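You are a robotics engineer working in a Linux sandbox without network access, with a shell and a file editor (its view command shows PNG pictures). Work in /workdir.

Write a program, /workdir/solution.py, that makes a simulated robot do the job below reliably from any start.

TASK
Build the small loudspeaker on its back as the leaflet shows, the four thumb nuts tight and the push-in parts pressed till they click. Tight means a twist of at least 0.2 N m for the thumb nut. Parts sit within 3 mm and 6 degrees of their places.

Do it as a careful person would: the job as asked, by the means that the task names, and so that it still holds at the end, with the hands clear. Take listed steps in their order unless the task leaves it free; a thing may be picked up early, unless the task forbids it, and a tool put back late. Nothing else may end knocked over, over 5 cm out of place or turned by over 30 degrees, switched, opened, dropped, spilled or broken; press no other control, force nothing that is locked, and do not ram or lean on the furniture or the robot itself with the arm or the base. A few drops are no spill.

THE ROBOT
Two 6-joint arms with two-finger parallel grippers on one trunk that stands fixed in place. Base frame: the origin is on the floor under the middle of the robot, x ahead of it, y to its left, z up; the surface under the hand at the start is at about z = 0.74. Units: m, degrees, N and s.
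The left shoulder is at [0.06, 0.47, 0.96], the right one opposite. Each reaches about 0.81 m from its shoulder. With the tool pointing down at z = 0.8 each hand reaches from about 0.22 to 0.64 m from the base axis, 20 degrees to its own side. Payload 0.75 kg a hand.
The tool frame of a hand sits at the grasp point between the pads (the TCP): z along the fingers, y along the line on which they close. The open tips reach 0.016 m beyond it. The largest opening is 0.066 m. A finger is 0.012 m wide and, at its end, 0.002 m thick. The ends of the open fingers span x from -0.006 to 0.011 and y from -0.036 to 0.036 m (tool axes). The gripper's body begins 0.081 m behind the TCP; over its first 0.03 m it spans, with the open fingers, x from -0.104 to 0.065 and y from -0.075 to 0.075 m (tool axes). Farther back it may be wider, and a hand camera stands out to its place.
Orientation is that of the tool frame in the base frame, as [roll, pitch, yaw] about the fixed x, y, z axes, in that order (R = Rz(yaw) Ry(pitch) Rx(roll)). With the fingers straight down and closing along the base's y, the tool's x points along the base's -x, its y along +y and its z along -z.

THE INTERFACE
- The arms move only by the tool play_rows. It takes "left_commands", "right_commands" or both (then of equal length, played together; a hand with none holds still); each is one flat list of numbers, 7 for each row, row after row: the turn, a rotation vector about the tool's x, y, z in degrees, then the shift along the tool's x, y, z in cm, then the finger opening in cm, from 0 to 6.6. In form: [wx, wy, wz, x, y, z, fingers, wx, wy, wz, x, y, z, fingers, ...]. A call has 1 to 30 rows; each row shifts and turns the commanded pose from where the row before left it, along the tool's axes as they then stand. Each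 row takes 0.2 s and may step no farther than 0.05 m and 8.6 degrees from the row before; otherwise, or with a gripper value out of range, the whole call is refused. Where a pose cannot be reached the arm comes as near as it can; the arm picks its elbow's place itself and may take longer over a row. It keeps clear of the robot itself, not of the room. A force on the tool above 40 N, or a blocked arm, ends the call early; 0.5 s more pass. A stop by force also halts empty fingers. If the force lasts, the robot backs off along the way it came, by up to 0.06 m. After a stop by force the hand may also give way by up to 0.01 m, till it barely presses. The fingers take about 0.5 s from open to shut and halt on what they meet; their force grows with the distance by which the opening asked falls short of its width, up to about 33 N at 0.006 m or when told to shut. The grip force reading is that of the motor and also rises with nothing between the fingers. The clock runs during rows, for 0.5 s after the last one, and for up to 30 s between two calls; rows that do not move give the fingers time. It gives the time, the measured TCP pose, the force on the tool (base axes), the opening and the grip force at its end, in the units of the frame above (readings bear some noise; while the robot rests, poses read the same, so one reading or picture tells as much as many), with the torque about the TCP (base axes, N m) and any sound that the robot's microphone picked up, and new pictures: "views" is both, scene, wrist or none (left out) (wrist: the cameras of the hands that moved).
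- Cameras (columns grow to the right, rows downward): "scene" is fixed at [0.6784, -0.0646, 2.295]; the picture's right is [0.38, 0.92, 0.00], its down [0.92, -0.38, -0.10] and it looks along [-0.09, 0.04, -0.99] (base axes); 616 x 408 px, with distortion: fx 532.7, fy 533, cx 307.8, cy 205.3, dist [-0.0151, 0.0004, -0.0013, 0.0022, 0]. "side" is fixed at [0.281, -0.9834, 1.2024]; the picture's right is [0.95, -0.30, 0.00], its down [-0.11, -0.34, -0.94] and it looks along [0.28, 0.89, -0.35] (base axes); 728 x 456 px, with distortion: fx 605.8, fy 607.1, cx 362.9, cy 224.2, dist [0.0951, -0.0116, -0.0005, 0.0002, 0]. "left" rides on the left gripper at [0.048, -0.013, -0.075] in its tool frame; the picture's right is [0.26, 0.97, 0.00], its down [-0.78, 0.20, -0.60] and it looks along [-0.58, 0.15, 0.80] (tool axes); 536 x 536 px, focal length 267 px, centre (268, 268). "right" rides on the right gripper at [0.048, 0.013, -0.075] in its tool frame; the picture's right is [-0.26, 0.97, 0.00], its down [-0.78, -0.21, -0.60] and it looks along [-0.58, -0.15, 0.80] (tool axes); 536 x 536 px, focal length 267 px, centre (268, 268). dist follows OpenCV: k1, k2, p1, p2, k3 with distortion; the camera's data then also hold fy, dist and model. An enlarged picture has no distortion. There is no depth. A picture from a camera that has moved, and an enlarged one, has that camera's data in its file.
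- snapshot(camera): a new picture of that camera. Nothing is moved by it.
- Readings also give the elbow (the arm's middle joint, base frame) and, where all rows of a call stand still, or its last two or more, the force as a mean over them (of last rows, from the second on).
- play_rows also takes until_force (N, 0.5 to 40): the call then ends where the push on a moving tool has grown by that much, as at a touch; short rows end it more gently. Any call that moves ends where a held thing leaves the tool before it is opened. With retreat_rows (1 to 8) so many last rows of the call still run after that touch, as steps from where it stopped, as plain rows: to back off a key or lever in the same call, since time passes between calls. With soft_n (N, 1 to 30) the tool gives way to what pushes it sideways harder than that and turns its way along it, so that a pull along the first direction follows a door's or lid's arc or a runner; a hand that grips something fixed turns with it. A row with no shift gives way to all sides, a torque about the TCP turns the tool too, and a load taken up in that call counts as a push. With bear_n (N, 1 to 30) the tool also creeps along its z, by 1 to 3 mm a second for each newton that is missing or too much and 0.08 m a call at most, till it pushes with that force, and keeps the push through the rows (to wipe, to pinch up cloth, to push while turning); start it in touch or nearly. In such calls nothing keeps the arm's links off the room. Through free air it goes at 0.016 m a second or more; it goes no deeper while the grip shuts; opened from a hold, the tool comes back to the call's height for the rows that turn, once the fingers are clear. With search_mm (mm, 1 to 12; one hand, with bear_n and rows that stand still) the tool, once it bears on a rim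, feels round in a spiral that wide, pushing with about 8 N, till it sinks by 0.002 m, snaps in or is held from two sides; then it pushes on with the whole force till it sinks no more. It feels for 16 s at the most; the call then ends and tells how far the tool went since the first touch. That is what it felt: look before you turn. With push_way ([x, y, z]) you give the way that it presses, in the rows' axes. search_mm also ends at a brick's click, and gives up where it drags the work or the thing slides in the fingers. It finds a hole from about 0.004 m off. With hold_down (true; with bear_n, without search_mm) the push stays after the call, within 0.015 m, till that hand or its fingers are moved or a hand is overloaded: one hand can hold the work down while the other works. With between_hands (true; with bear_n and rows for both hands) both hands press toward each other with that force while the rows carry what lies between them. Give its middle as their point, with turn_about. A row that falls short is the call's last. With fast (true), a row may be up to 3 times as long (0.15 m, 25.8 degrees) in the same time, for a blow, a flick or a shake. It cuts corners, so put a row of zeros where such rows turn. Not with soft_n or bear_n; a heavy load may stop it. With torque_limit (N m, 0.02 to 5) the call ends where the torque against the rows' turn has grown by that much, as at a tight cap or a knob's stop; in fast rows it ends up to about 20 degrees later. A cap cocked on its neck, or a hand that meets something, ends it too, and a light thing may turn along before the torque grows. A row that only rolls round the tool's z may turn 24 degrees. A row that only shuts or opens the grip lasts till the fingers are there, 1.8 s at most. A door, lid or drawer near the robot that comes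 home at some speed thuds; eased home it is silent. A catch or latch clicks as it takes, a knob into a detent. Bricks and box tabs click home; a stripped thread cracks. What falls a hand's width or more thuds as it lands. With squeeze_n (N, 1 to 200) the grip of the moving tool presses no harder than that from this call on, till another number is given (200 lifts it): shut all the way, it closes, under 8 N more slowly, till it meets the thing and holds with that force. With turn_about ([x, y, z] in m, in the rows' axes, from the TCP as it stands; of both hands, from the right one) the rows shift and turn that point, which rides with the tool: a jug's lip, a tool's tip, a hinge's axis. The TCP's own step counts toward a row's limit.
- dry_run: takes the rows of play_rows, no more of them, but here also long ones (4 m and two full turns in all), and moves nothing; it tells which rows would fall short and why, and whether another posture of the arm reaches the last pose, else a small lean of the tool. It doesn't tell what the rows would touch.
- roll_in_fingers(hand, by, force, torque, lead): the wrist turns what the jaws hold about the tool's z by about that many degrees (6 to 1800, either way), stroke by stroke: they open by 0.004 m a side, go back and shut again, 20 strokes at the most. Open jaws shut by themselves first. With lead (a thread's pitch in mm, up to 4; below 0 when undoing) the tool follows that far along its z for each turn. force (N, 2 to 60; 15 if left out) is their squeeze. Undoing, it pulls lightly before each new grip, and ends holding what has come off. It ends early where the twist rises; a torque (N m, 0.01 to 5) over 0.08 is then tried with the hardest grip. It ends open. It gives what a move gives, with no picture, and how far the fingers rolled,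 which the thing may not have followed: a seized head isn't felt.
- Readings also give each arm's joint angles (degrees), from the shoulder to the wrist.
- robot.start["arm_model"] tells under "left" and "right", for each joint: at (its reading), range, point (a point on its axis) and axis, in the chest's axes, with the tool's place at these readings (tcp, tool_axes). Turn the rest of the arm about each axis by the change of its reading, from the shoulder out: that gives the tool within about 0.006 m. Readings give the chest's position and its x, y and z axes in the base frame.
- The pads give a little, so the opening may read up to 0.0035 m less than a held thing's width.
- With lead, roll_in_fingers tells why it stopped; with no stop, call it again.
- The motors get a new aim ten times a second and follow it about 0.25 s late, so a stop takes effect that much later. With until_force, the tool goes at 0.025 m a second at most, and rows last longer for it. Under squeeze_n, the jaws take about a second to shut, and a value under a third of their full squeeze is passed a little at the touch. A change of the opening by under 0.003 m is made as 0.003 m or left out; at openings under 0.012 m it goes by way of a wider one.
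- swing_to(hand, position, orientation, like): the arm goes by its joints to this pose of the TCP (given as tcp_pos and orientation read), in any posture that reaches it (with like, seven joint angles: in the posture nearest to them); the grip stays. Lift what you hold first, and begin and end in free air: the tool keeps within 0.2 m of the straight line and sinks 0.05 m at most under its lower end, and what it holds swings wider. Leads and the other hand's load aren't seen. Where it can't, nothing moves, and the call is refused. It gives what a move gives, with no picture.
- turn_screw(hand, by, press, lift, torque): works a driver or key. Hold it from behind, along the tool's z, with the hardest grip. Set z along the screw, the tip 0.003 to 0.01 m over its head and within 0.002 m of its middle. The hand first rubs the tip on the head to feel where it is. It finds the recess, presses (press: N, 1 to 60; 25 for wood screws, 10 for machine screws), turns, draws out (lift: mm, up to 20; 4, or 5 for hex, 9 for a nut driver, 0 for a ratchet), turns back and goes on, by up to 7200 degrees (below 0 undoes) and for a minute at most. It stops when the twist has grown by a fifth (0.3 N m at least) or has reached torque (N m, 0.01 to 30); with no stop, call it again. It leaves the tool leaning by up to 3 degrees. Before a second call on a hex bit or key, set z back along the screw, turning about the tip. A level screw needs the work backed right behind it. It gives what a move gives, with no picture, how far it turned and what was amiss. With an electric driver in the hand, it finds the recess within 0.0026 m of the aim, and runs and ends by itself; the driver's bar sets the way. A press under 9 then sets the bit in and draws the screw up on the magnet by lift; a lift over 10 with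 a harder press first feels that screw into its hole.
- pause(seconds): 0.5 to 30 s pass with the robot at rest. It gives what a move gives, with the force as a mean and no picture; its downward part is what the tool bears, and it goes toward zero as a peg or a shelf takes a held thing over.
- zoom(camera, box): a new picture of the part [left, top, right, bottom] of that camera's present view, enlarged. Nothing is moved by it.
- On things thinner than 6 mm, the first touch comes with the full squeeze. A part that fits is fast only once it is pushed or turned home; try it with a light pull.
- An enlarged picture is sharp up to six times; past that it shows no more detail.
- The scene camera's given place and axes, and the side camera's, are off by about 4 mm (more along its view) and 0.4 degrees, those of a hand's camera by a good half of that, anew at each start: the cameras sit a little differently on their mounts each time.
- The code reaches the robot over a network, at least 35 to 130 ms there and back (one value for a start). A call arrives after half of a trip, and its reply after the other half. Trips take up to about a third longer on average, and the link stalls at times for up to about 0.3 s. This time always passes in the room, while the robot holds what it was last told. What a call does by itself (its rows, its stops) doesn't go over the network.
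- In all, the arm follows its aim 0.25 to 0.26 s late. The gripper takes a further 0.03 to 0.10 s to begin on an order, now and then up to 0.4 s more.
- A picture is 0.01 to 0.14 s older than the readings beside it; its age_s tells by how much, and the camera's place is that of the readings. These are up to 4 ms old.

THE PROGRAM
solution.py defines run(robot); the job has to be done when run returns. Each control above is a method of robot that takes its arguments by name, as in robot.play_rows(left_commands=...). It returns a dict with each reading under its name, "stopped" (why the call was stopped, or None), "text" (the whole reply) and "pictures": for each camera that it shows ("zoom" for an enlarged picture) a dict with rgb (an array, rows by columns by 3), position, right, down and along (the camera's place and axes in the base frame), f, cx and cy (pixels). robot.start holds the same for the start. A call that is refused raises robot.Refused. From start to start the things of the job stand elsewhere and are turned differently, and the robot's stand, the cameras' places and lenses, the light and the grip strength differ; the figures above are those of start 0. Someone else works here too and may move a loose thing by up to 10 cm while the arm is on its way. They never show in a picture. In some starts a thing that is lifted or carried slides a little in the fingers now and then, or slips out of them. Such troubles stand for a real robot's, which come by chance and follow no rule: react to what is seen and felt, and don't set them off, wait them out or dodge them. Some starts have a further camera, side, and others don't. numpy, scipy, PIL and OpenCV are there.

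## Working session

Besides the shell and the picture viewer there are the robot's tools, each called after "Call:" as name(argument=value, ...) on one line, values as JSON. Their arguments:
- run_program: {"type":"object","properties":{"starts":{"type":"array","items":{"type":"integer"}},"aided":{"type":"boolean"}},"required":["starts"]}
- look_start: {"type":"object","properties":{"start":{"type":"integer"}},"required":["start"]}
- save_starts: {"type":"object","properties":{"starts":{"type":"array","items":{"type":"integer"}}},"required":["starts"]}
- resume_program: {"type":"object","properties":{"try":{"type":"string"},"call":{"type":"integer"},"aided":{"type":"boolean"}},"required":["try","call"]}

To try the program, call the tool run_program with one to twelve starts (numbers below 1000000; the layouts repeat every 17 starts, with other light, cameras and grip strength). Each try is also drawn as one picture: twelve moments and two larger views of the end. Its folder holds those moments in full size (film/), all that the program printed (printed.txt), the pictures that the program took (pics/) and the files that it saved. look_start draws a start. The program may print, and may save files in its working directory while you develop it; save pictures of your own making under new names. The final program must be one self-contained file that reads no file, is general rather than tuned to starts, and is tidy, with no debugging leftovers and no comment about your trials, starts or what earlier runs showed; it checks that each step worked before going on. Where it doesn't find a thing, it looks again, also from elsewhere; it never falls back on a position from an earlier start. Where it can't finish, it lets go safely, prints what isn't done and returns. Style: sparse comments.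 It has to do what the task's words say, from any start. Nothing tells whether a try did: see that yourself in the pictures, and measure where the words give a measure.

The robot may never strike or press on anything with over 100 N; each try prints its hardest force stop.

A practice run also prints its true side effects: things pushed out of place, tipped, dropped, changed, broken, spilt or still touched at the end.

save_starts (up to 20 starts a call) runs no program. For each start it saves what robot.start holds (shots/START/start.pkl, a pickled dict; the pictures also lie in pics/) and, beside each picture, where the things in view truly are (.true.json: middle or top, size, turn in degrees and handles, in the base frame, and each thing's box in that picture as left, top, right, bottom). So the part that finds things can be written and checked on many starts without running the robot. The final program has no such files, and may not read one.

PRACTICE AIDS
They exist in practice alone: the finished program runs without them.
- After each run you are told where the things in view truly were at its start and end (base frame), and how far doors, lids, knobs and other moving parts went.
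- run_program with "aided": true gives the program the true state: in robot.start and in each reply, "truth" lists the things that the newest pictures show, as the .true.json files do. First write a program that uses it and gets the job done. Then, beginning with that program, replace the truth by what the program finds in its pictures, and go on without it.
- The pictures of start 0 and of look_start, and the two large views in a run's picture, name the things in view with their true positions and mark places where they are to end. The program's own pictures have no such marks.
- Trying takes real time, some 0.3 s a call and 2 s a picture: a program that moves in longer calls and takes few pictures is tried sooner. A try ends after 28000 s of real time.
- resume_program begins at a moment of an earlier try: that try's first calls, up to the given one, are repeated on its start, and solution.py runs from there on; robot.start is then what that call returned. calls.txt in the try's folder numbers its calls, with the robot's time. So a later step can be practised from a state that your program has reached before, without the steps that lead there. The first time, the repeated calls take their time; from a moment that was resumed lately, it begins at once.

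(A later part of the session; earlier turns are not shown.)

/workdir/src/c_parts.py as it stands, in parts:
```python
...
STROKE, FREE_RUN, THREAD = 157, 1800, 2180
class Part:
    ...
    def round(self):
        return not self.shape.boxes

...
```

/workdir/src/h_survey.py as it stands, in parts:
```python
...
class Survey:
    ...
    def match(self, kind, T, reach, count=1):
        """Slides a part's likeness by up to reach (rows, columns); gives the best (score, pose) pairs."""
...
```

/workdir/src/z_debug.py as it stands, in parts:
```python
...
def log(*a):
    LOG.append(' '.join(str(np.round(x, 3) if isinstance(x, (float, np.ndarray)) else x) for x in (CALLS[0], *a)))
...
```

```bash
cd /workdir && cat > t79.py <<'E'
import glob,re,numpy as np,collections
S=[]
for d in sorted(glob.glob('runs/03[89]_*')+glob.glob('runs/04*')):
    L=open(d+'/log.txt').read().splitlines(); seq=None
    for l in L:
        if 'FED nut' in l: seq=[]; S.append((d,seq)); errs=[]
        m=re.match(r'\d+ call (\w) [\d.]+ \[([^\]]*)\]',l)
        if m: p=np.array(m[2].split(),float); r=np.hypot(p[0]-60,p[1]-(470 if m[1]=='l' else -470))
        m=re.match(r'\d+ err \[([^\]]*)\] bias \[([^\]]*)\]',l)
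        if m and seq is not None: errs.append((np.array(m[1].split(),float),np.array(m[2].split(),float)))
        m=re.match(r'\d+ STROKE ([\d.]+) ([\d.-]+) (\w+) ([\d.-]+) ([\d.-]+)',l)
        if m and seq is not None and errs: seq.append((len(errs),errs[0][0][2],errs[-1][0][2],errs[-1][1][2],float(m[5]),r,np.hypot(*errs[-1][0][:2]),float(m[1]))); errs=[]
for lo,hi in ((0,420),(420,470),(470,600)):
  print('r',lo,hi)
  for k in range(10):
    A=np.array([s[k] for d,s in S if len(s)>k and lo<s[k][5]<hi])
    if len(A): print(k,len(A),'n %.1f'%A[:,0].mean(),'first',np.percentile(A[:,1],[5,50,95]).round(1),'err',np.percentile(A[:,2],[0,5,50,95,100]).round(1),'bias',np.percentile(A[:,3],[5,50,95]).round(1),'xy',np.percentile(A[:,6],[50,95]).round(1),'lost',(A[:,4]<20).sum())
A=np.array([x for d,s in S for x in s])
for lo in range(-5,5): 
    s=A[(A[:,2]>=lo)&(A[:,2]<lo+1)]
    if len(s): print(lo,len(s),np.percentile(s[:,4],[0,5,50]).round(1))
E
python3 t79.py
```

```text
r 0 420
0 73 n 1.0 first [0.9 2.5 3.8] err [-4.4  0.9  2.5  3.8  4.3] bias [0. 0. 0.] xy [1.3 2.2] lost 0
1 74 n 1.0 first [0.1 1.4 2.5] err [-4.   0.1  1.4  2.5  3.1] bias [0.4 1.  1.5] xy [0.6 1.3] lost 1
2 73 n 1.0 first [-1.   0.2  0.9] err [-2.5 -1.   0.2  0.9  1.7] bias [0.5 1.6 2.5] xy [0.6 1.3] lost 0
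3 72 n 1.0 first [-1.7 -1.  -0.2] err [-2.2 -1.7 -1.  -0.2  0.2] bias [0.1 1.7 2.7] xy [0.6 1.5] lost 0
4 72 n 1.0 first [-2.4 -1.8 -1.2] err [-2.6 -2.4 -1.8 -1.2 -0.8] bias [-0.4  1.2  2.4] xy [0.8 1.5] lost 0
5 72 n 1.0 first [-3.  -2.4 -1.5] err [-3.2 -3.  -2.4 -1.5 -0.9] bias [-0.9  0.5  1.6] xy [0.9 1.8] lost 0
6 72 n 1.0 first [-2.8 -2.2 -1.1] err [-3.2 -2.8 -2.2 -1.1 -0.5] bias [-1.6 -0.4  0.6] xy [0.9 1.9] lost 0
7 72 n 1.0 first [-2.5 -2.  -1.2] err [-2.9 -2.5 -2.  -1.2 -0.3] bias [-2.3 -1.2 -0.4] xy [0.8 1.4] lost 0
8 72 n 1.0 first [-2.2 -1.8 -1. ] err [-2.6 -2.2 -1.8 -1.  -0.2] bias [-3.1 -2.1 -1.2] xy [0.8 1.3] lost 0
9 1 n 1.0 first [-0.8 -0.8 -0.8] err [-0.8 -0.8 -0.8 -0.8 -0.8] bias [-3.1 -3.1 -3.1] xy [0.1 0.1] lost 0
r 420 470
0 103 n 1.4 first [0.3 3.5 5. ] err [-3.2  0.3  3.1  4.3  4.5] bias [0.  0.  3.5] xy [1.1 1.8] lost 0
1 102 n 1.0 first [-1.   1.8  2.9] err [-3.4 -1.   1.8  2.9  3.1] bias [0.1 1.4 4.6] xy [0.6 1.5] lost 0
2 102 n 1.0 first [-2.   0.4  1.3] err [-2.8 -2.   0.4  1.3  1.6] bias [0.  2.3 4.8] xy [0.7 1.4] lost 0
3 103 n 1.0 first [-3.  -0.9 -0.3] err [-3.2 -3.  -0.9 -0.3  0.1] bias [-0.4  2.6  4.2] xy [0.7 1.7] lost 0
4 103 n 1.0 first [-3.6 -2.1 -1.4] err [-4.1 -3.6 -2.1 -1.4 -0.2] bias [-0.9  2.2  3.2] xy [0.8 1.7] lost 1
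5 103 n 1.0 first [-3.4 -2.7 -1.7] err [-4.5 -3.4 -2.7 -1.7 -0.2] bias [-1.4  1.3  2.2] xy [1.1 1.9] lost 0
6 103 n 1.0 first [-3.4 -2.6 -1.5] err [-4.2 -3.4 -2.6 -1.5  0.3] bias [-2.2  0.2  1. ] xy [1.  2.1] lost 0
7 103 n 1.0 first [-3.  -2.3 -1.3] err [-3.6 -3.  -2.3 -1.3  0.1] bias [-3.1 -0.9 -0. ] xy [0.8 1.7] lost 0
8 103 n 1.0 first [-2.8 -2.  -1.3] err [-3.2 -2.8 -2.  -1.3  0. ] bias [-3.8 -1.8 -1. ] xy [0.7 1.4] lost 0
r 470 600
0 60 n 2.5 first [0.4 5.4 6.9] err [-1.8  0.4  3.   4.3  4.4] bias [0.  3.9 5.3] xy [0.8 1.7] lost 0
1 60 n 1.0 first [-2.  -0.   2.3] err [-3.4 -2.  -0.   2.3  3.3] bias [0.2 5.1 7. ] xy [0.8 1.8] lost 0
2 60 n 1.0 first [-3.1 -1.9  0.7] err [-4.3 -3.1 -1.9  0.7  1.2] bias [-0.1  4.8  6.4] xy [1.  1.8] lost 0
3 60 n 1.1 first [-4.  -2.6 -0.8] err [-4.3 -3.8 -2.5 -0.6  0.2] bias [-0.3  3.8  5.3] xy [1. 2.] lost 1
4 60 n 1.0 first [-4.3 -2.8 -0.4] err [-4.5 -4.2 -2.7 -0.4  0.4] bias [-0.6  2.8  4.1] xy [1.  1.9] lost 0
5 60 n 1.1 first [-4.  -2.9 -1.1] err [-4.1 -3.9 -2.9 -0.9  0.4] bias [-1.6  1.5  2.7] xy [0.8 1.6] lost 0
6 60 n 1.0 first [-3.4 -2.8 -1.1] err [-3.6 -3.4 -2.8 -1.1  1. ] bias [-2.4  0.4  1.4] xy [0.9 1.8] lost 0
7 60 n 1.0 first [-3.6 -2.5 -1.2] err [-3.7 -3.6 -2.5 -1.2  1.7] bias [-3.2 -0.7  0.1] xy [0.8 1.3] lost 0
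8 59 n 1.0 first [-3.4 -2.3 -1. ] err [-3.6 -3.4 -2.3 -1.   2.1] bias [-3.4 -1.6 -0.9] xy [0.8 1.2] lost 0
-5 21 [23.9 23.9 24.4]
-4 163 [ 0.  23.9 24.1]
-3 686 [23.9 23.9 24.1]
-2 497 [23.  23.9 24.4]
-1 201 [23.9 24.  24.4]
0 173 [ 0.  24.3 24.4]
1 126 [24.1 24.3 24.4]
2 144 [23.9 24.3 24.4]
3 83 [24.3 24.3 24.4]
4 24 [24.3 24.3 24.4]
```

```bash
cd /workdir && ls && cat ed.py && cat build.py && wc -l src/*.py && grep -n "def " src/j_job.py
```

```text
build.py
crop.py
dev.py
dev_models.py
ed.py
lg.sh
lib0.py
mont.py
p1.py
p2.py
p3.py
p4.py
p5.py
p6.py
p7.py
p8.py
pics
runs
shots
showfits.py
sim_plan.py
smoke.py
solution.py
src
src_old1
src_old10
src_old2
src_old3
src_old4
src_old5
src_old6
src_old7
src_old8
src_old9
start0
t1.py
t10.py
t11.py
t12.py
t13.py
t2.py
t20.py
t21.py
t22.py
t23.py
t24.py
t25.py
t26.py
t27.py
t28.py
t3.py
t30.py
t31.py
t32.py
t33.py
t34.py
t35.py
t36.py
t37.py
t38.py
t39.py
t4.py
t40.py
t41.py
t42.py
t43.py
t44.py
t45.py
t46.py
t47.py
t48.py
t49.py
t5.py
t50.py
t51.py
t52.py
t53.py
t54.py
t55.py
t56.py
t57.py
t58.py
t59.py
t6.py
t60.py
t61.py
t62.py
t63.py
t64.py
t65.py
t66.py
t67.py
t68.py
t69.py
t7.py
t70.py
t71.py
t72.py
t73.py
t74.py
t75.py
t76.py
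t77.py
t78.py
t79.py
t8.py
t9.py
t_survey.py
tr.sh
x0.py
x1.py
x2.py
x3.py
x4.py
x5.py
x6.py
x7.py
x8.py
xd.py
xs.py
def sub(f,a,b,n=1):
    s=open(f).read(); assert s.count(a)>=1,(f,a); assert n!=1 or s.count(a)==1,(f,a,s.count(a)); open(f,'w').write(s.replace(a,b))
def between(f,a,b,new):
    s=open(f).read(); i=s.index(a); j=s.index(b,i+1) if b else len(s); open(f,'w').write(s[:i]+new+s[j:])
A,B,C,D,F,G,H,J,Z=['/workdir/src/%s.py'%n for n in('a_geom','b_shape','c_parts','d_view','f_arm','g_plan','h_survey','j_job','z_debug')]
"""build.py [dev patch file] [ck=path]: makes solution.py; with no argument, the final one."""
import sys,glob,re,base64
args=sys.argv[1:]
src=''.join(open(f).read() for f in sorted(glob.glob('/workdir/src/[a-y]_*.py')))
if args:
    src+=open('/workdir/src/z_debug.py').read()
    ck=[a[3:] for a in args if a.startswith('ck=')]
    src+='\nRESUME=%r\n'%((int(re.findall(r'ck_(\d+)',ck[0])[0]),base64.b64encode(open(ck[0],'rb').read())) if ck else None,)
    for a in args:
        if not a.startswith('ck='): src+='\n'+open(a).read()
else: src=''.join(l for l in src.splitlines(True) if not l.rstrip().endswith('#D'))
open('/workdir/solution.py','w').write(src); compile(src,'solution.py','exec'); print(len(src.splitlines()),'lines')
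   113 src/a_geom.py
   111 src/b_shape.py
   197 src/c_parts.py
   183 src/d_view.py
    33 src/e_kin.py
   289 src/f_arm.py
   315 src/g_plan.py
   218 src/h_survey.py
   663 src/j_job.py
    76 src/z_debug.py
  2198 total
6:    def __init__(self, robot):
15:    def clicked(self):
18:    def nearest(self, point):
23:    def park(self, arm):
30:    def travel(self, arm, T, above=0.06):
52:    def survey(self, kinds=STOCK):
84:    def find_work(self, survey):
102:    def search(self, kind):
118:    def search_seat(self, kind, seat):
137:    def pin(self, part, T):
141:    def see_work(self, view, doubts=((0, 0), (6, 2), (25, 12)), least=0.5):
148:    def set_work(self, T):
154:    def see_part(self, view, part):
176:    def see_load(self, view):
196:    def calibrate(self, arm):
211:    def view_from(self, arm, point, height):
219:    def take(self, part, grasp):
253:    def lift(self, arm):
258:    def let_go(self, arm):
264:    def put_down(self, arm, rest):
278:    def make_room(self, area, site, spared=None):
289:    def set_aside(self, part, site):
293:    def relay(self, part, site, fitters):
309:    def clear_hands(self):
322:    def haul(self, grasp, way):
343:    def move_cabinet(self):
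361:    def fetch(self, kind, seat):
379:    def see_miss(self, arm, S):
395:    def align(self, arm, S):
407:    def height_of_load(self, arm, S):
410:    def feed(self, arm, S, height, limit, coax=True):
422:    def enter(self, arm, S, coax=True):
430:    def withdraw(self, arm):
436:    def lay_in(self, arm, S):
448:    def push_in(self, arm, S):
466:    def hover_over(self, arm, T, height):
474:    def press_on_top(self, arm, part, angle):
485:    def start_nut(self, arm, S):
502:    def regrip(self, arm, point, angle, bias):
516:    def tighten(self, arm, seat):
538:    def check_seated(self, arm, part, S):
568:    def locate(self, kind, seat):
585:    def install(self, kind, seat):
616:    def persist(self, step, *args, tries=6):
630:    def prepare(self):
638:    def assemble(self):
645:    def leave(self):
656:def run(robot):
```

```bash
cd /workdir && cat t79.py
```

```text
import glob,re,numpy as np,collections
S=[]
for d in sorted(glob.glob('runs/03[89]_*')+glob.glob('runs/04*')):
    L=open(d+'/log.txt').read().splitlines(); seq=None
    for l in L:
        if 'FED nut' in l: seq=[]; S.append((d,seq)); errs=[]
        m=re.match(r'\d+ call (\w) [\d.]+ \[([^\]]*)\]',l)
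        if m: p=np.array(m[2].split(),float); r=np.hypot(p[0]-60,p[1]-(470 if m[1]=='l' else -470))
        m=re.match(r'\d+ err \[([^\]]*)\] bias \[([^\]]*)\]',l)
        if m and seq is not None: errs.append((np.array(m[1].split(),float),np.array(m[2].split(),float)))
        m=re.match(r'\d+ STROKE ([\d.]+) ([\d.-]+) (\w+) ([\d.-]+) ([\d.-]+)',l)
        if m and seq is not None and errs: seq.append((len(errs),errs[0][0][2],errs[-1][0][2],errs[-1][1][2],float(m[5]),r,np.hypot(*errs[-1][0][:2]),float(m[1]))); errs=[]
for lo,hi in ((0,420),(420,470),(470,600)):
  print('r',lo,hi)
  for k in range(10):
    A=np.array([s[k] for d,s in S if len(s)>k and lo<s[k][5]<hi])
    if len(A): print(k,len(A),'n %.1f'%A[:,0].mean(),'first',np.percentile(A[:,1],[5,50,95]).round(1),'err',np.percentile(A[:,2],[0,5,50,95,100]).round(1),'bias',np.percentile(A[:,3],[5,50,95]).round(1),'xy',np.percentile(A[:,6],[50,95]).round(1),'lost',(A[:,4]<20).sum())
A=np.array([x for d,s in S for x in s])
for lo in range(-5,5): 
    s=A[(A[:,2]>=lo)&(A[:,2]<lo+1)]
    if len(s): print(lo,len(s),np.percentile(s[:,4],[0,5,50]).round(1))
```

```bash
cd /workdir && sed -n 1,330p src/j_job.py
```

```text
# ---------------------------------------------------------------- the job

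class Job:
    def __init__(self, robot):
        self.robot, self.sounds = robot, []
        self.arms = [Arm(robot, side, self.sounds) for side in HANDS]
        self.bench, self.calibration = Bench(self.arms), Calibration(self.arms)
        self.cabinet = self.anchor = None
        self.surveyed, self.delivered, self.done, self.turned = False, False, 0, 0
        self.upset, self.missed = {}, []  # where parts of each kind may have fallen; parts that could not be taken

    @property
    def clicked(self):
        return SEATS[self.done][0] in PUSH_IN and self.sounds[-1:] not in ([], ["pop"])

    def nearest(self, point):
        return min(self.arms, key=lambda arm: arm.radius(point))

    # ------------------------------------------------------------ moving about

    def park(self, arm):
        if not arm.parked:
            inward = -np.sign(arm.shoulder[1])
            T = pose(arm.shoulder + (0, 0.29 * inward, 0.03), turn(EZ * inward * 90 * DEG) @ DOWN)
            self.travel(arm, T, 0)
            arm.parked = True

    def travel(self, arm, T, above=0.06):
        """Takes the tool over everything in between to a place above T."""
        if T[0, 3] > STAND[0]:
            self.park(self.arms[arm is self.arms[0]])
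        here, cloud, droop = arm.pose, hand_cloud(arm.opening), 0.016
        if arm.load:
            cloud, droop = np.vstack([hand_cloud(arm.gap), apply(arm.hold, arm.load.cloud)]), 0.028
        for height in np.arange(0.76, 1.06, 0.012):
            start = arm.drawn_in(shifted(here, EZ * max(0, height - here[2, 3])))
            end = arm.drawn_in(shifted(T, EZ * max(above, height - T[2, 3])))
            qa, qb = inverse(arm.side, start), inverse(arm.side, end)
            steps = int(np.abs((qb - qa) * (1, 1, 1, 0.5, 0.5, 0.5)).max() / (3 * DEG)) + 2
            way = (apply(forward(arm.side, q)[0], cloud) for q in np.linspace(qa, qb, steps))
            if all(X[:, 2].min() > TABLE + 0.03
                   and self.bench.clearance(np.vstack([X, X - droop * EZ]), [arm.load]) > 0.012 for X in way):
                break
        arm.rise(start[2, 3] - here[2, 3] - 0.008)
        arm.swing(end, arm.RISING * (qb[1] < qa[1]))
        self.surveyed = False

    # ------------------------------------------------------------ looking

    def survey(self, kinds=STOCK):
        """Finds the cabinet and the loose parts from overhead."""
        for arm in self.arms:
            self.park(arm)
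        view, bench = overhead_view(self.robot, self.calibration.scene), self.bench
        cv2.imwrite(f"survey_{CALLS[0]}.png", np.uint8(view.rgb[:, :, ::-1]))  #D
        survey, before = Survey(view), bench.parts
        bench.parts = [part for part in before if part.fitted or part is self.cabinet]
        for lost in (arm.lost for arm in self.arms):
            if lost and lost.kind == "baffle" and bench.missing("baffle"):
                bench.parts += survey.find_leaning(lost, before)
        if self.cabinet is None or not self.see_work(view):
            self.find_work(survey)
        phantoms = [a for a, b in itertools.combinations(self.missed, 2) if norm(a.place - b.place) < 0.015]
        phantoms = [part for part in phantoms if part.round]
        for part in bench.parts + phantoms:
            survey.explain(part)
        for kind in kinds:
            if bench.missing(kind):
                bench.parts += survey.find(kind, bench.missing(kind), STOCK[kind][1], 0.005 * (kind == "baffle"))
        for kind, place in self.upset.items():
            if bench.missing(kind):
                bench.parts += survey.find(kind, 1, TIPPED.get(kind, ()))
            if bench.missing(kind):
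                seat = apply(self.cabinet.pose, np.array(SEATS[self.done][1]) * MM)
                for part in survey.find_fallen(kind, [place, self.cabinet.place], bench.parts + phantoms, seat):
                    self.pin(part, part.pose)
                    bench.parts.append(part)
        bench.clutter = survey.clutter()
        bench.unseen = next((part.footprint for part in bench.loose("baffle")), None)
        self.surveyed = True

    def find_work(self, survey):
        """Searches the whole overhead view for the cabinet; where something covers it, it is left where it was."""
        height = RIM * MM * (self.anchor is not self.cabinet)
        kind = self.anchor.kind if self.anchor else "cabinet"
        worth, T = max(survey.candidates(kind, resting(kind, 0, height), 1), key=lambda f: f[0], default=(0, None))
        if self.cabinet is None:
            if worth < 1:
                raise Trouble("the cabinet is not to be seen")
            self.cabinet = self.anchor = Part(kind, T)
            self.bench.parts = [self.cabinet]
        if worth > 0.6:
            before = self.calibration.work
            self.calibration.work = flat_pose(*T[:2, 3], TABLE + height, bearing(T[:3, 0]))
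            self.set_work(self.calibration.work)
            if not self.see_work(survey.view, ((10, 3),), 0.6) and worth < 1:
                self.calibration.work = before
                self.set_work(before)

    def search(self, kind):
        """Looks over the table for a missing part with the hands' cameras."""
        for (reach, lean), arm, angle in itertools.product(((0.48, 25), (0.35, 0)), self.arms, (0, 22, 44, 66)):
            toward = -np.sign(arm.shoulder[1]) * angle * DEG
            p = arm.shoulder + level(toward) * reach
            self.travel(arm, pose((p[0], p[1], TABLE + 0.25), turn(EZ * toward) @ turn(-EY * lean * DEG) @ DOWN), 0)
            view = arm.look()
            middle = view.on_plane(view.size * (0.5, 0.25), TABLE)[0, :2]  # the fingers hide the lower half
            survey = Survey(flattened([view], view.camera[:3, 3], middle + [[-0.19], [0.19]]))
            for part in self.bench.parts:
                survey.explain(part)
            self.bench.parts += survey.find(kind, 1, STOCK[kind][1])
            if self.bench.loose(kind):
                return
        raise Trouble(f"no loose {kind} is to be seen")

    def search_seat(self, kind, seat):
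        """Looks whether a part has stayed in or on its seat."""
        part = Part(kind, self.cabinet.pose @ pose(seat))
        arm, rim = self.nearest(part.place), FIRST_TOUCH[kind] * MM - seat[2]
        arm.set_fingers(0.066)
        view = self.view_from(arm, part.place, 0.18)
        self.see_work(view, ((0, 0), (6, 2)))
        part.pose, others = self.cabinet.pose @ pose(seat), self.bench.others(view, part)
        fit = max((view.find(part.shape, shifted(part.pose, EZ * height), spread(4, 4, 3, 5, 5, 5), others)
                   for height in np.arange(0.001, rim + 0.002, 0.006)), key=lambda f: f.quality)
        if fit.quality < 0.75 and kind != "baffle":
            fit = view.find_tumbled(kind, part.middle + EZ * (rim - 0.004), others, fit)
        log("AT SEAT", kind, fit.quality, *mmdeg(offset(fit.pose, part.pose)))  #D
        if fit.quality > 0.62:
            self.pin(part, fit.pose)
            if not self.bench.missing(kind):
                self.bench.parts.remove(self.bench.loose(kind)[-1])
            self.bench.parts.append(part)

    def pin(self, part, T):
        """Notes the pose of a part that does not simply stand on the table."""
        part.pose, part.seat = T, inv(self.cabinet.pose) @ T

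    def see_work(self, view, doubts=((0, 0), (6, 2), (25, 12)), least=0.5):
        """Finds the cabinet, or the baffle once that covers it."""
        T = self.calibration.see_work(view, self.anchor.shape, self.bench.others(view, self.anchor), doubts, least)
        if T is not None:
            self.set_work(T)
        return T is not None

    def set_work(self, T):
        self.cabinet.pose = T if self.anchor is self.cabinet else T @ inv(self.anchor.seat)
        for part in self.bench.parts:
            if part.seat is not None:
                part.pose = self.cabinet.pose @ part.seat

    def see_part(self, view, part):
        """Finds a loose part near where it is thought to be; one that has fallen may lie any way up."""
        flat, others = part.kind != "baffle" and part.seat is None, self.bench.others(view, part)
        doubt = spread(6, 6, 1.2, 0.6, 0.6, 5) if flat else spread(6, 6, 6, 5, 5, 5)
        doubt += self.calibration.doubt(view, part.place)
        fit = view.find(part.shape, part.pose, doubt, others)
        start = shifted(fit.pose, EZ * 0.006)  # the baffle may lie on its rest
        for _ in range(4):
            if part.kind == "baffle" and fit.quality < 0.78:
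                again = view.fit(part.shape, part.pose, doubt, others, start, 16)
                fit, start = max(fit, again, key=lambda f: f.quality), again.pose
                log("POLISHED", again.quality)  #D
        if part.kind in self.upset:
            tumbled = view.find_tumbled(part.kind, part.middle, others, fit)
            if tumbled is not fit:
                log("TUMBLED", part.kind, fit.quality, fit.count, tumbled.quality, tumbled.count, tumbled.pose[:3, 3], tumbled.pose[:3, 2])  #D
                self.pin(part, tumbled.pose)
                return True
        if fit.quality > 0.5:
            part.pose = fit.pose
        return fit.quality > 0.5

    def see_load(self, view):
        """Finds where the held part sits in the fingers; it may have slid or swivelled since it was taken."""
        arm, part = view.arm, view.arm.load
        part.pose = expected = arm.pose @ arm.taken
        pads, axes = apply(arm.pose, PAD), arm.pose[:3, :3]
        A, others = carry(part.place - pads) @ both(axes), self.bench.others(view, part)
        fit = view.find(part.shape, expected, A @ spread(1.2, 0.5, 1, 1, 1.5, 1) @ A.T, others, 0.5)
        for sink, swivel in ((0, 0), (0.005, 0), (0, 10), (0, -10), (0, 22), (0, -22)):
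            if fit.quality < (0.5 if swivel else 0.75):
                guess = pose(pads - EZ * sink, turn(axes[:, 1] * swivel * DEG)) @ shifted(expected, -pads)
                slid = view.find(part.shape, guess, A @ spread(4, 0.8, 4, 3, 8, 3) @ A.T, others)
                if slid.quality * min(1, 1.1 * slid.count / (fit.count + 1)) > max(fit.quality + 0.12, 0.55):
                    fit, arm.taken = slid, inv(arm.pose) @ slid.pose
                    log("SLID", *mmdeg(offset(fit.pose, expected)))  #D
        if fit.quality > 0.45:
            arm.hold = inv(arm.pose) @ fit.pose
            log("hold", part.kind, (arm.hold[:3, 3] * 1000).round(1), arm.hold[:3, 2])  #D
        if fit.quality <= 0.45: log("LOAD NOT SEEN")  #D
        part.pose = arm.pose @ arm.hold

    def calibrate(self, arm):
        """Looks at the cabinet from a few sides, which tells the errors of the arm's joints."""
        toward = bearing(self.cabinet.place - arm.shoulder)
        reach = min(0.5, arm.radius(self.cabinet.place) - 0.06)
        views, seen = [], 0
        for back, aside, spin, tilt in ((0.04, 0, 0, 0), (0, 0.13, -60, 12), (0, -0.13, 60, 12), (0.1, 0, 20, -12)):
            p = arm.shoulder + level(toward) * (reach - back) + level(toward + 90 * DEG) * aside
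            R = turn(EZ * (toward + spin * DEG)) @ turn(EY * tilt * DEG) @ DOWN
            self.travel(arm, pose((p[0], p[1], TABLE + 0.21), R), 0)
            views.append(arm.look())
            seen += self.see_work(views[-1], ((0, 0), (6, 2)), 0.6)
        if seen < 2:
            raise Trouble(f"the {arm.side} hand's camera does not find the cabinet")
        self.calibration.see_fingers(views)

    def view_from(self, arm, point, height):
        toward = bearing(point - arm.shoulder)
        p = point - level(toward) * (height - 0.15)
        self.travel(arm, pose((p[0], p[1], TABLE + height), turn(EZ * toward) @ DOWN), 0)
        return arm.look()

    # ------------------------------------------------------------ handling

    def take(self, part, grasp):
        """Grips a part, unless a close look shows that this needs another plan."""
        arm, grip = grasp.arm, grasp.grip
        arm.set_fingers(grip.opening)
        aimed = part.pose @ grasp.taking
        height = max(0.04, apply(part.pose, part.cloud)[:, 2].max() - aimed[2, 3] + 0.035)
        self.travel(arm, aimed, height + 0.025)
        arm.descend(arm.drawn_in(shifted(aimed, EZ * height)), 0.005)
        view = arm.look()
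        seen = self.see_work(view) if part is self.cabinet else self.see_part(view, part)
        truth_of(self, part.kind, part.place)  #D
        T = part.pose @ grasp.taking
        if part.seat is not None and (norm(offset(T, aimed)[3:]) > 14 * DEG or arm.strain(T) == np.inf):
            log("REPLAN", *mmdeg(offset(T, aimed)), arm.strain(T))  #D
            return False
        self.missed.append(part)
        if not seen:
            raise Trouble(f"the {part.kind} is not where it was")
        for _ in range(3):
            miss = arm.descend(T)
            if norm(miss[:2]) < (0.0015 if part.kind == "nut" else 0.002) and abs(miss[2]) < 0.002:
                break
        arm.set_fingers(0, grip.squeeze)
        log("GRIP", part.kind, "gap", arm.gap * 1000, "width", grip.width * 1000)  #D
        if not -0.008 < arm.gap - grip.width < 0.004:
            raise Trouble(f"the fingers did not close on the {part.kind}")
        self.missed.pop()
        slip = inv(T) @ arm.pose
        arm.hold = arm.taken = inv(grasp.tool @ pose(slip[:3, 3] * (1, 0, 1), slip[:3, :3]))
        arm.load, arm.grasp, arm.origin, arm.snags, part.seat = part, grasp, part.pose, 0, None
        for other in self.arms:
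            other.lost = None
        return True

    def lift(self, arm):
        arm.unstretch()
        arm.rise(0.03)
        self.see_load(arm.look())

    def let_go(self, arm):
        part, arm.load = arm.load, None
        part.pose = arm.pose @ arm.hold
        arm.set_fingers(arm.grasp.grip.opening)
        arm.rise(max(0.02, apply(part.pose, part.cloud)[:, 2].max() - arm.pose[2, 3] + 0.025))

    def put_down(self, arm, rest):
        part, self.delivered = arm.load, False
        self.travel(arm, rest @ inv(arm.hold))
        self.see_load(arm.look())
        T = rest @ inv(arm.hold)
        if arm.strain(T) == np.inf:
            T = arm.drawn_in(rest @ arm.grasp.tool)
        arm.descend(shifted(T, EZ * 0.012), 0.008)
        for _ in range(2):
            if arm.pose[2, 3] - T[2, 3] > 0.002:
                arm.lower(arm.pose[2, 3] - T[2, 3], 0.011 * arm.radius(T[:3, 3]) ** 2)
        self.let_go(arm)
        part.pose = pose((*part.place[:2], rest[2, 3]), rest[:3, :3])

    def make_room(self, area, site, spared=None):
        """Takes the loose parts out of an area; tells whether there were any."""
        bench = self.bench
        parts = [part for part in bench.in_the_way(area) if part is not spared]
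        bench.reserved.append(area)
        for part in parts:
            if part in bench.in_the_way(area):
                self.set_aside(part, site)
        bench.reserved.pop()
        return bool(parts)

    def set_aside(self, part, site):
        seats = [np.array(seat) * MM for kind, seat in SEATS if kind == part.kind]
        self.relay(part, site, {arm for seat in seats for arm in self.bench.fitters(part.kind, site, seat)})

    def relay(self, part, site, fitters):
        """Sets a part down where it is easier to fit to the cabinet at its site."""
        for _ in range(4):
            grasp, rest = self.bench.relay(part, fitters) or (None, None)
            if grasp is None:
                log("NO PLAN", part.kind, part.place, part.pose[:3, 2])  #D
                break
            if part.kind == "baffle" and self.make_room(Part(part.kind, rest).footprint, site, part):
                continue
            log("RELAY", part.kind, grasp.arm.side, "tilt", grasp.tilt / DEG, "pen", grasp.grip.penalty, part.place, part.pose[:3, 2], rest[:3, 3], rest[:3, 2])  #D
            if self.take(part, grasp):
                self.lift(grasp.arm)
                self.put_down(grasp.arm, rest)
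                return part.visited.append(part.place)
        raise Trouble(f"no hand can get at the {part.kind}")

    def clear_hands(self):
        """Sets back whatever a hand still holds, and lifts the hands."""
        for arm in self.arms:
            if arm.load and (arm.load is self.cabinet or arm.load.seat is not None or arm.snags > 1):
                self.let_go(arm)
            elif arm.load:
                arm.snags += 1
                arm.rise(0.03)
                self.put_down(arm, arm.origin)
            elif not arm.parked:
                arm.set_fingers(max(arm.opening, arm.gap + 0.012))
                arm.rise(0.03)

    def haul(self, grasp, way):
        """Draws the cabinet along. Its wall lags askew in the fingers, by an angle that their opening tells."""
        arm, cabinet = grasp.arm, self.cabinet
        self.take(cabinet, grasp)
        first, shut = arm.command @ inv(arm.aim(way[0] @ grasp.tool)), arm.gap
        arm.play(*((first @ arm.aim(T @ grasp.tool), 0.012) for T in way[1:]))
        for k in range(4):
            pads, lag = apply(arm.pose, PAD), -np.sign(arm.twist) * np.arctan((arm.gap - shut) / 0.016)
            arm.hold = inv(arm.pose) @ flat_pose(*pads, lag) @ shifted(arm.pose @ arm.taken, -pads)
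```

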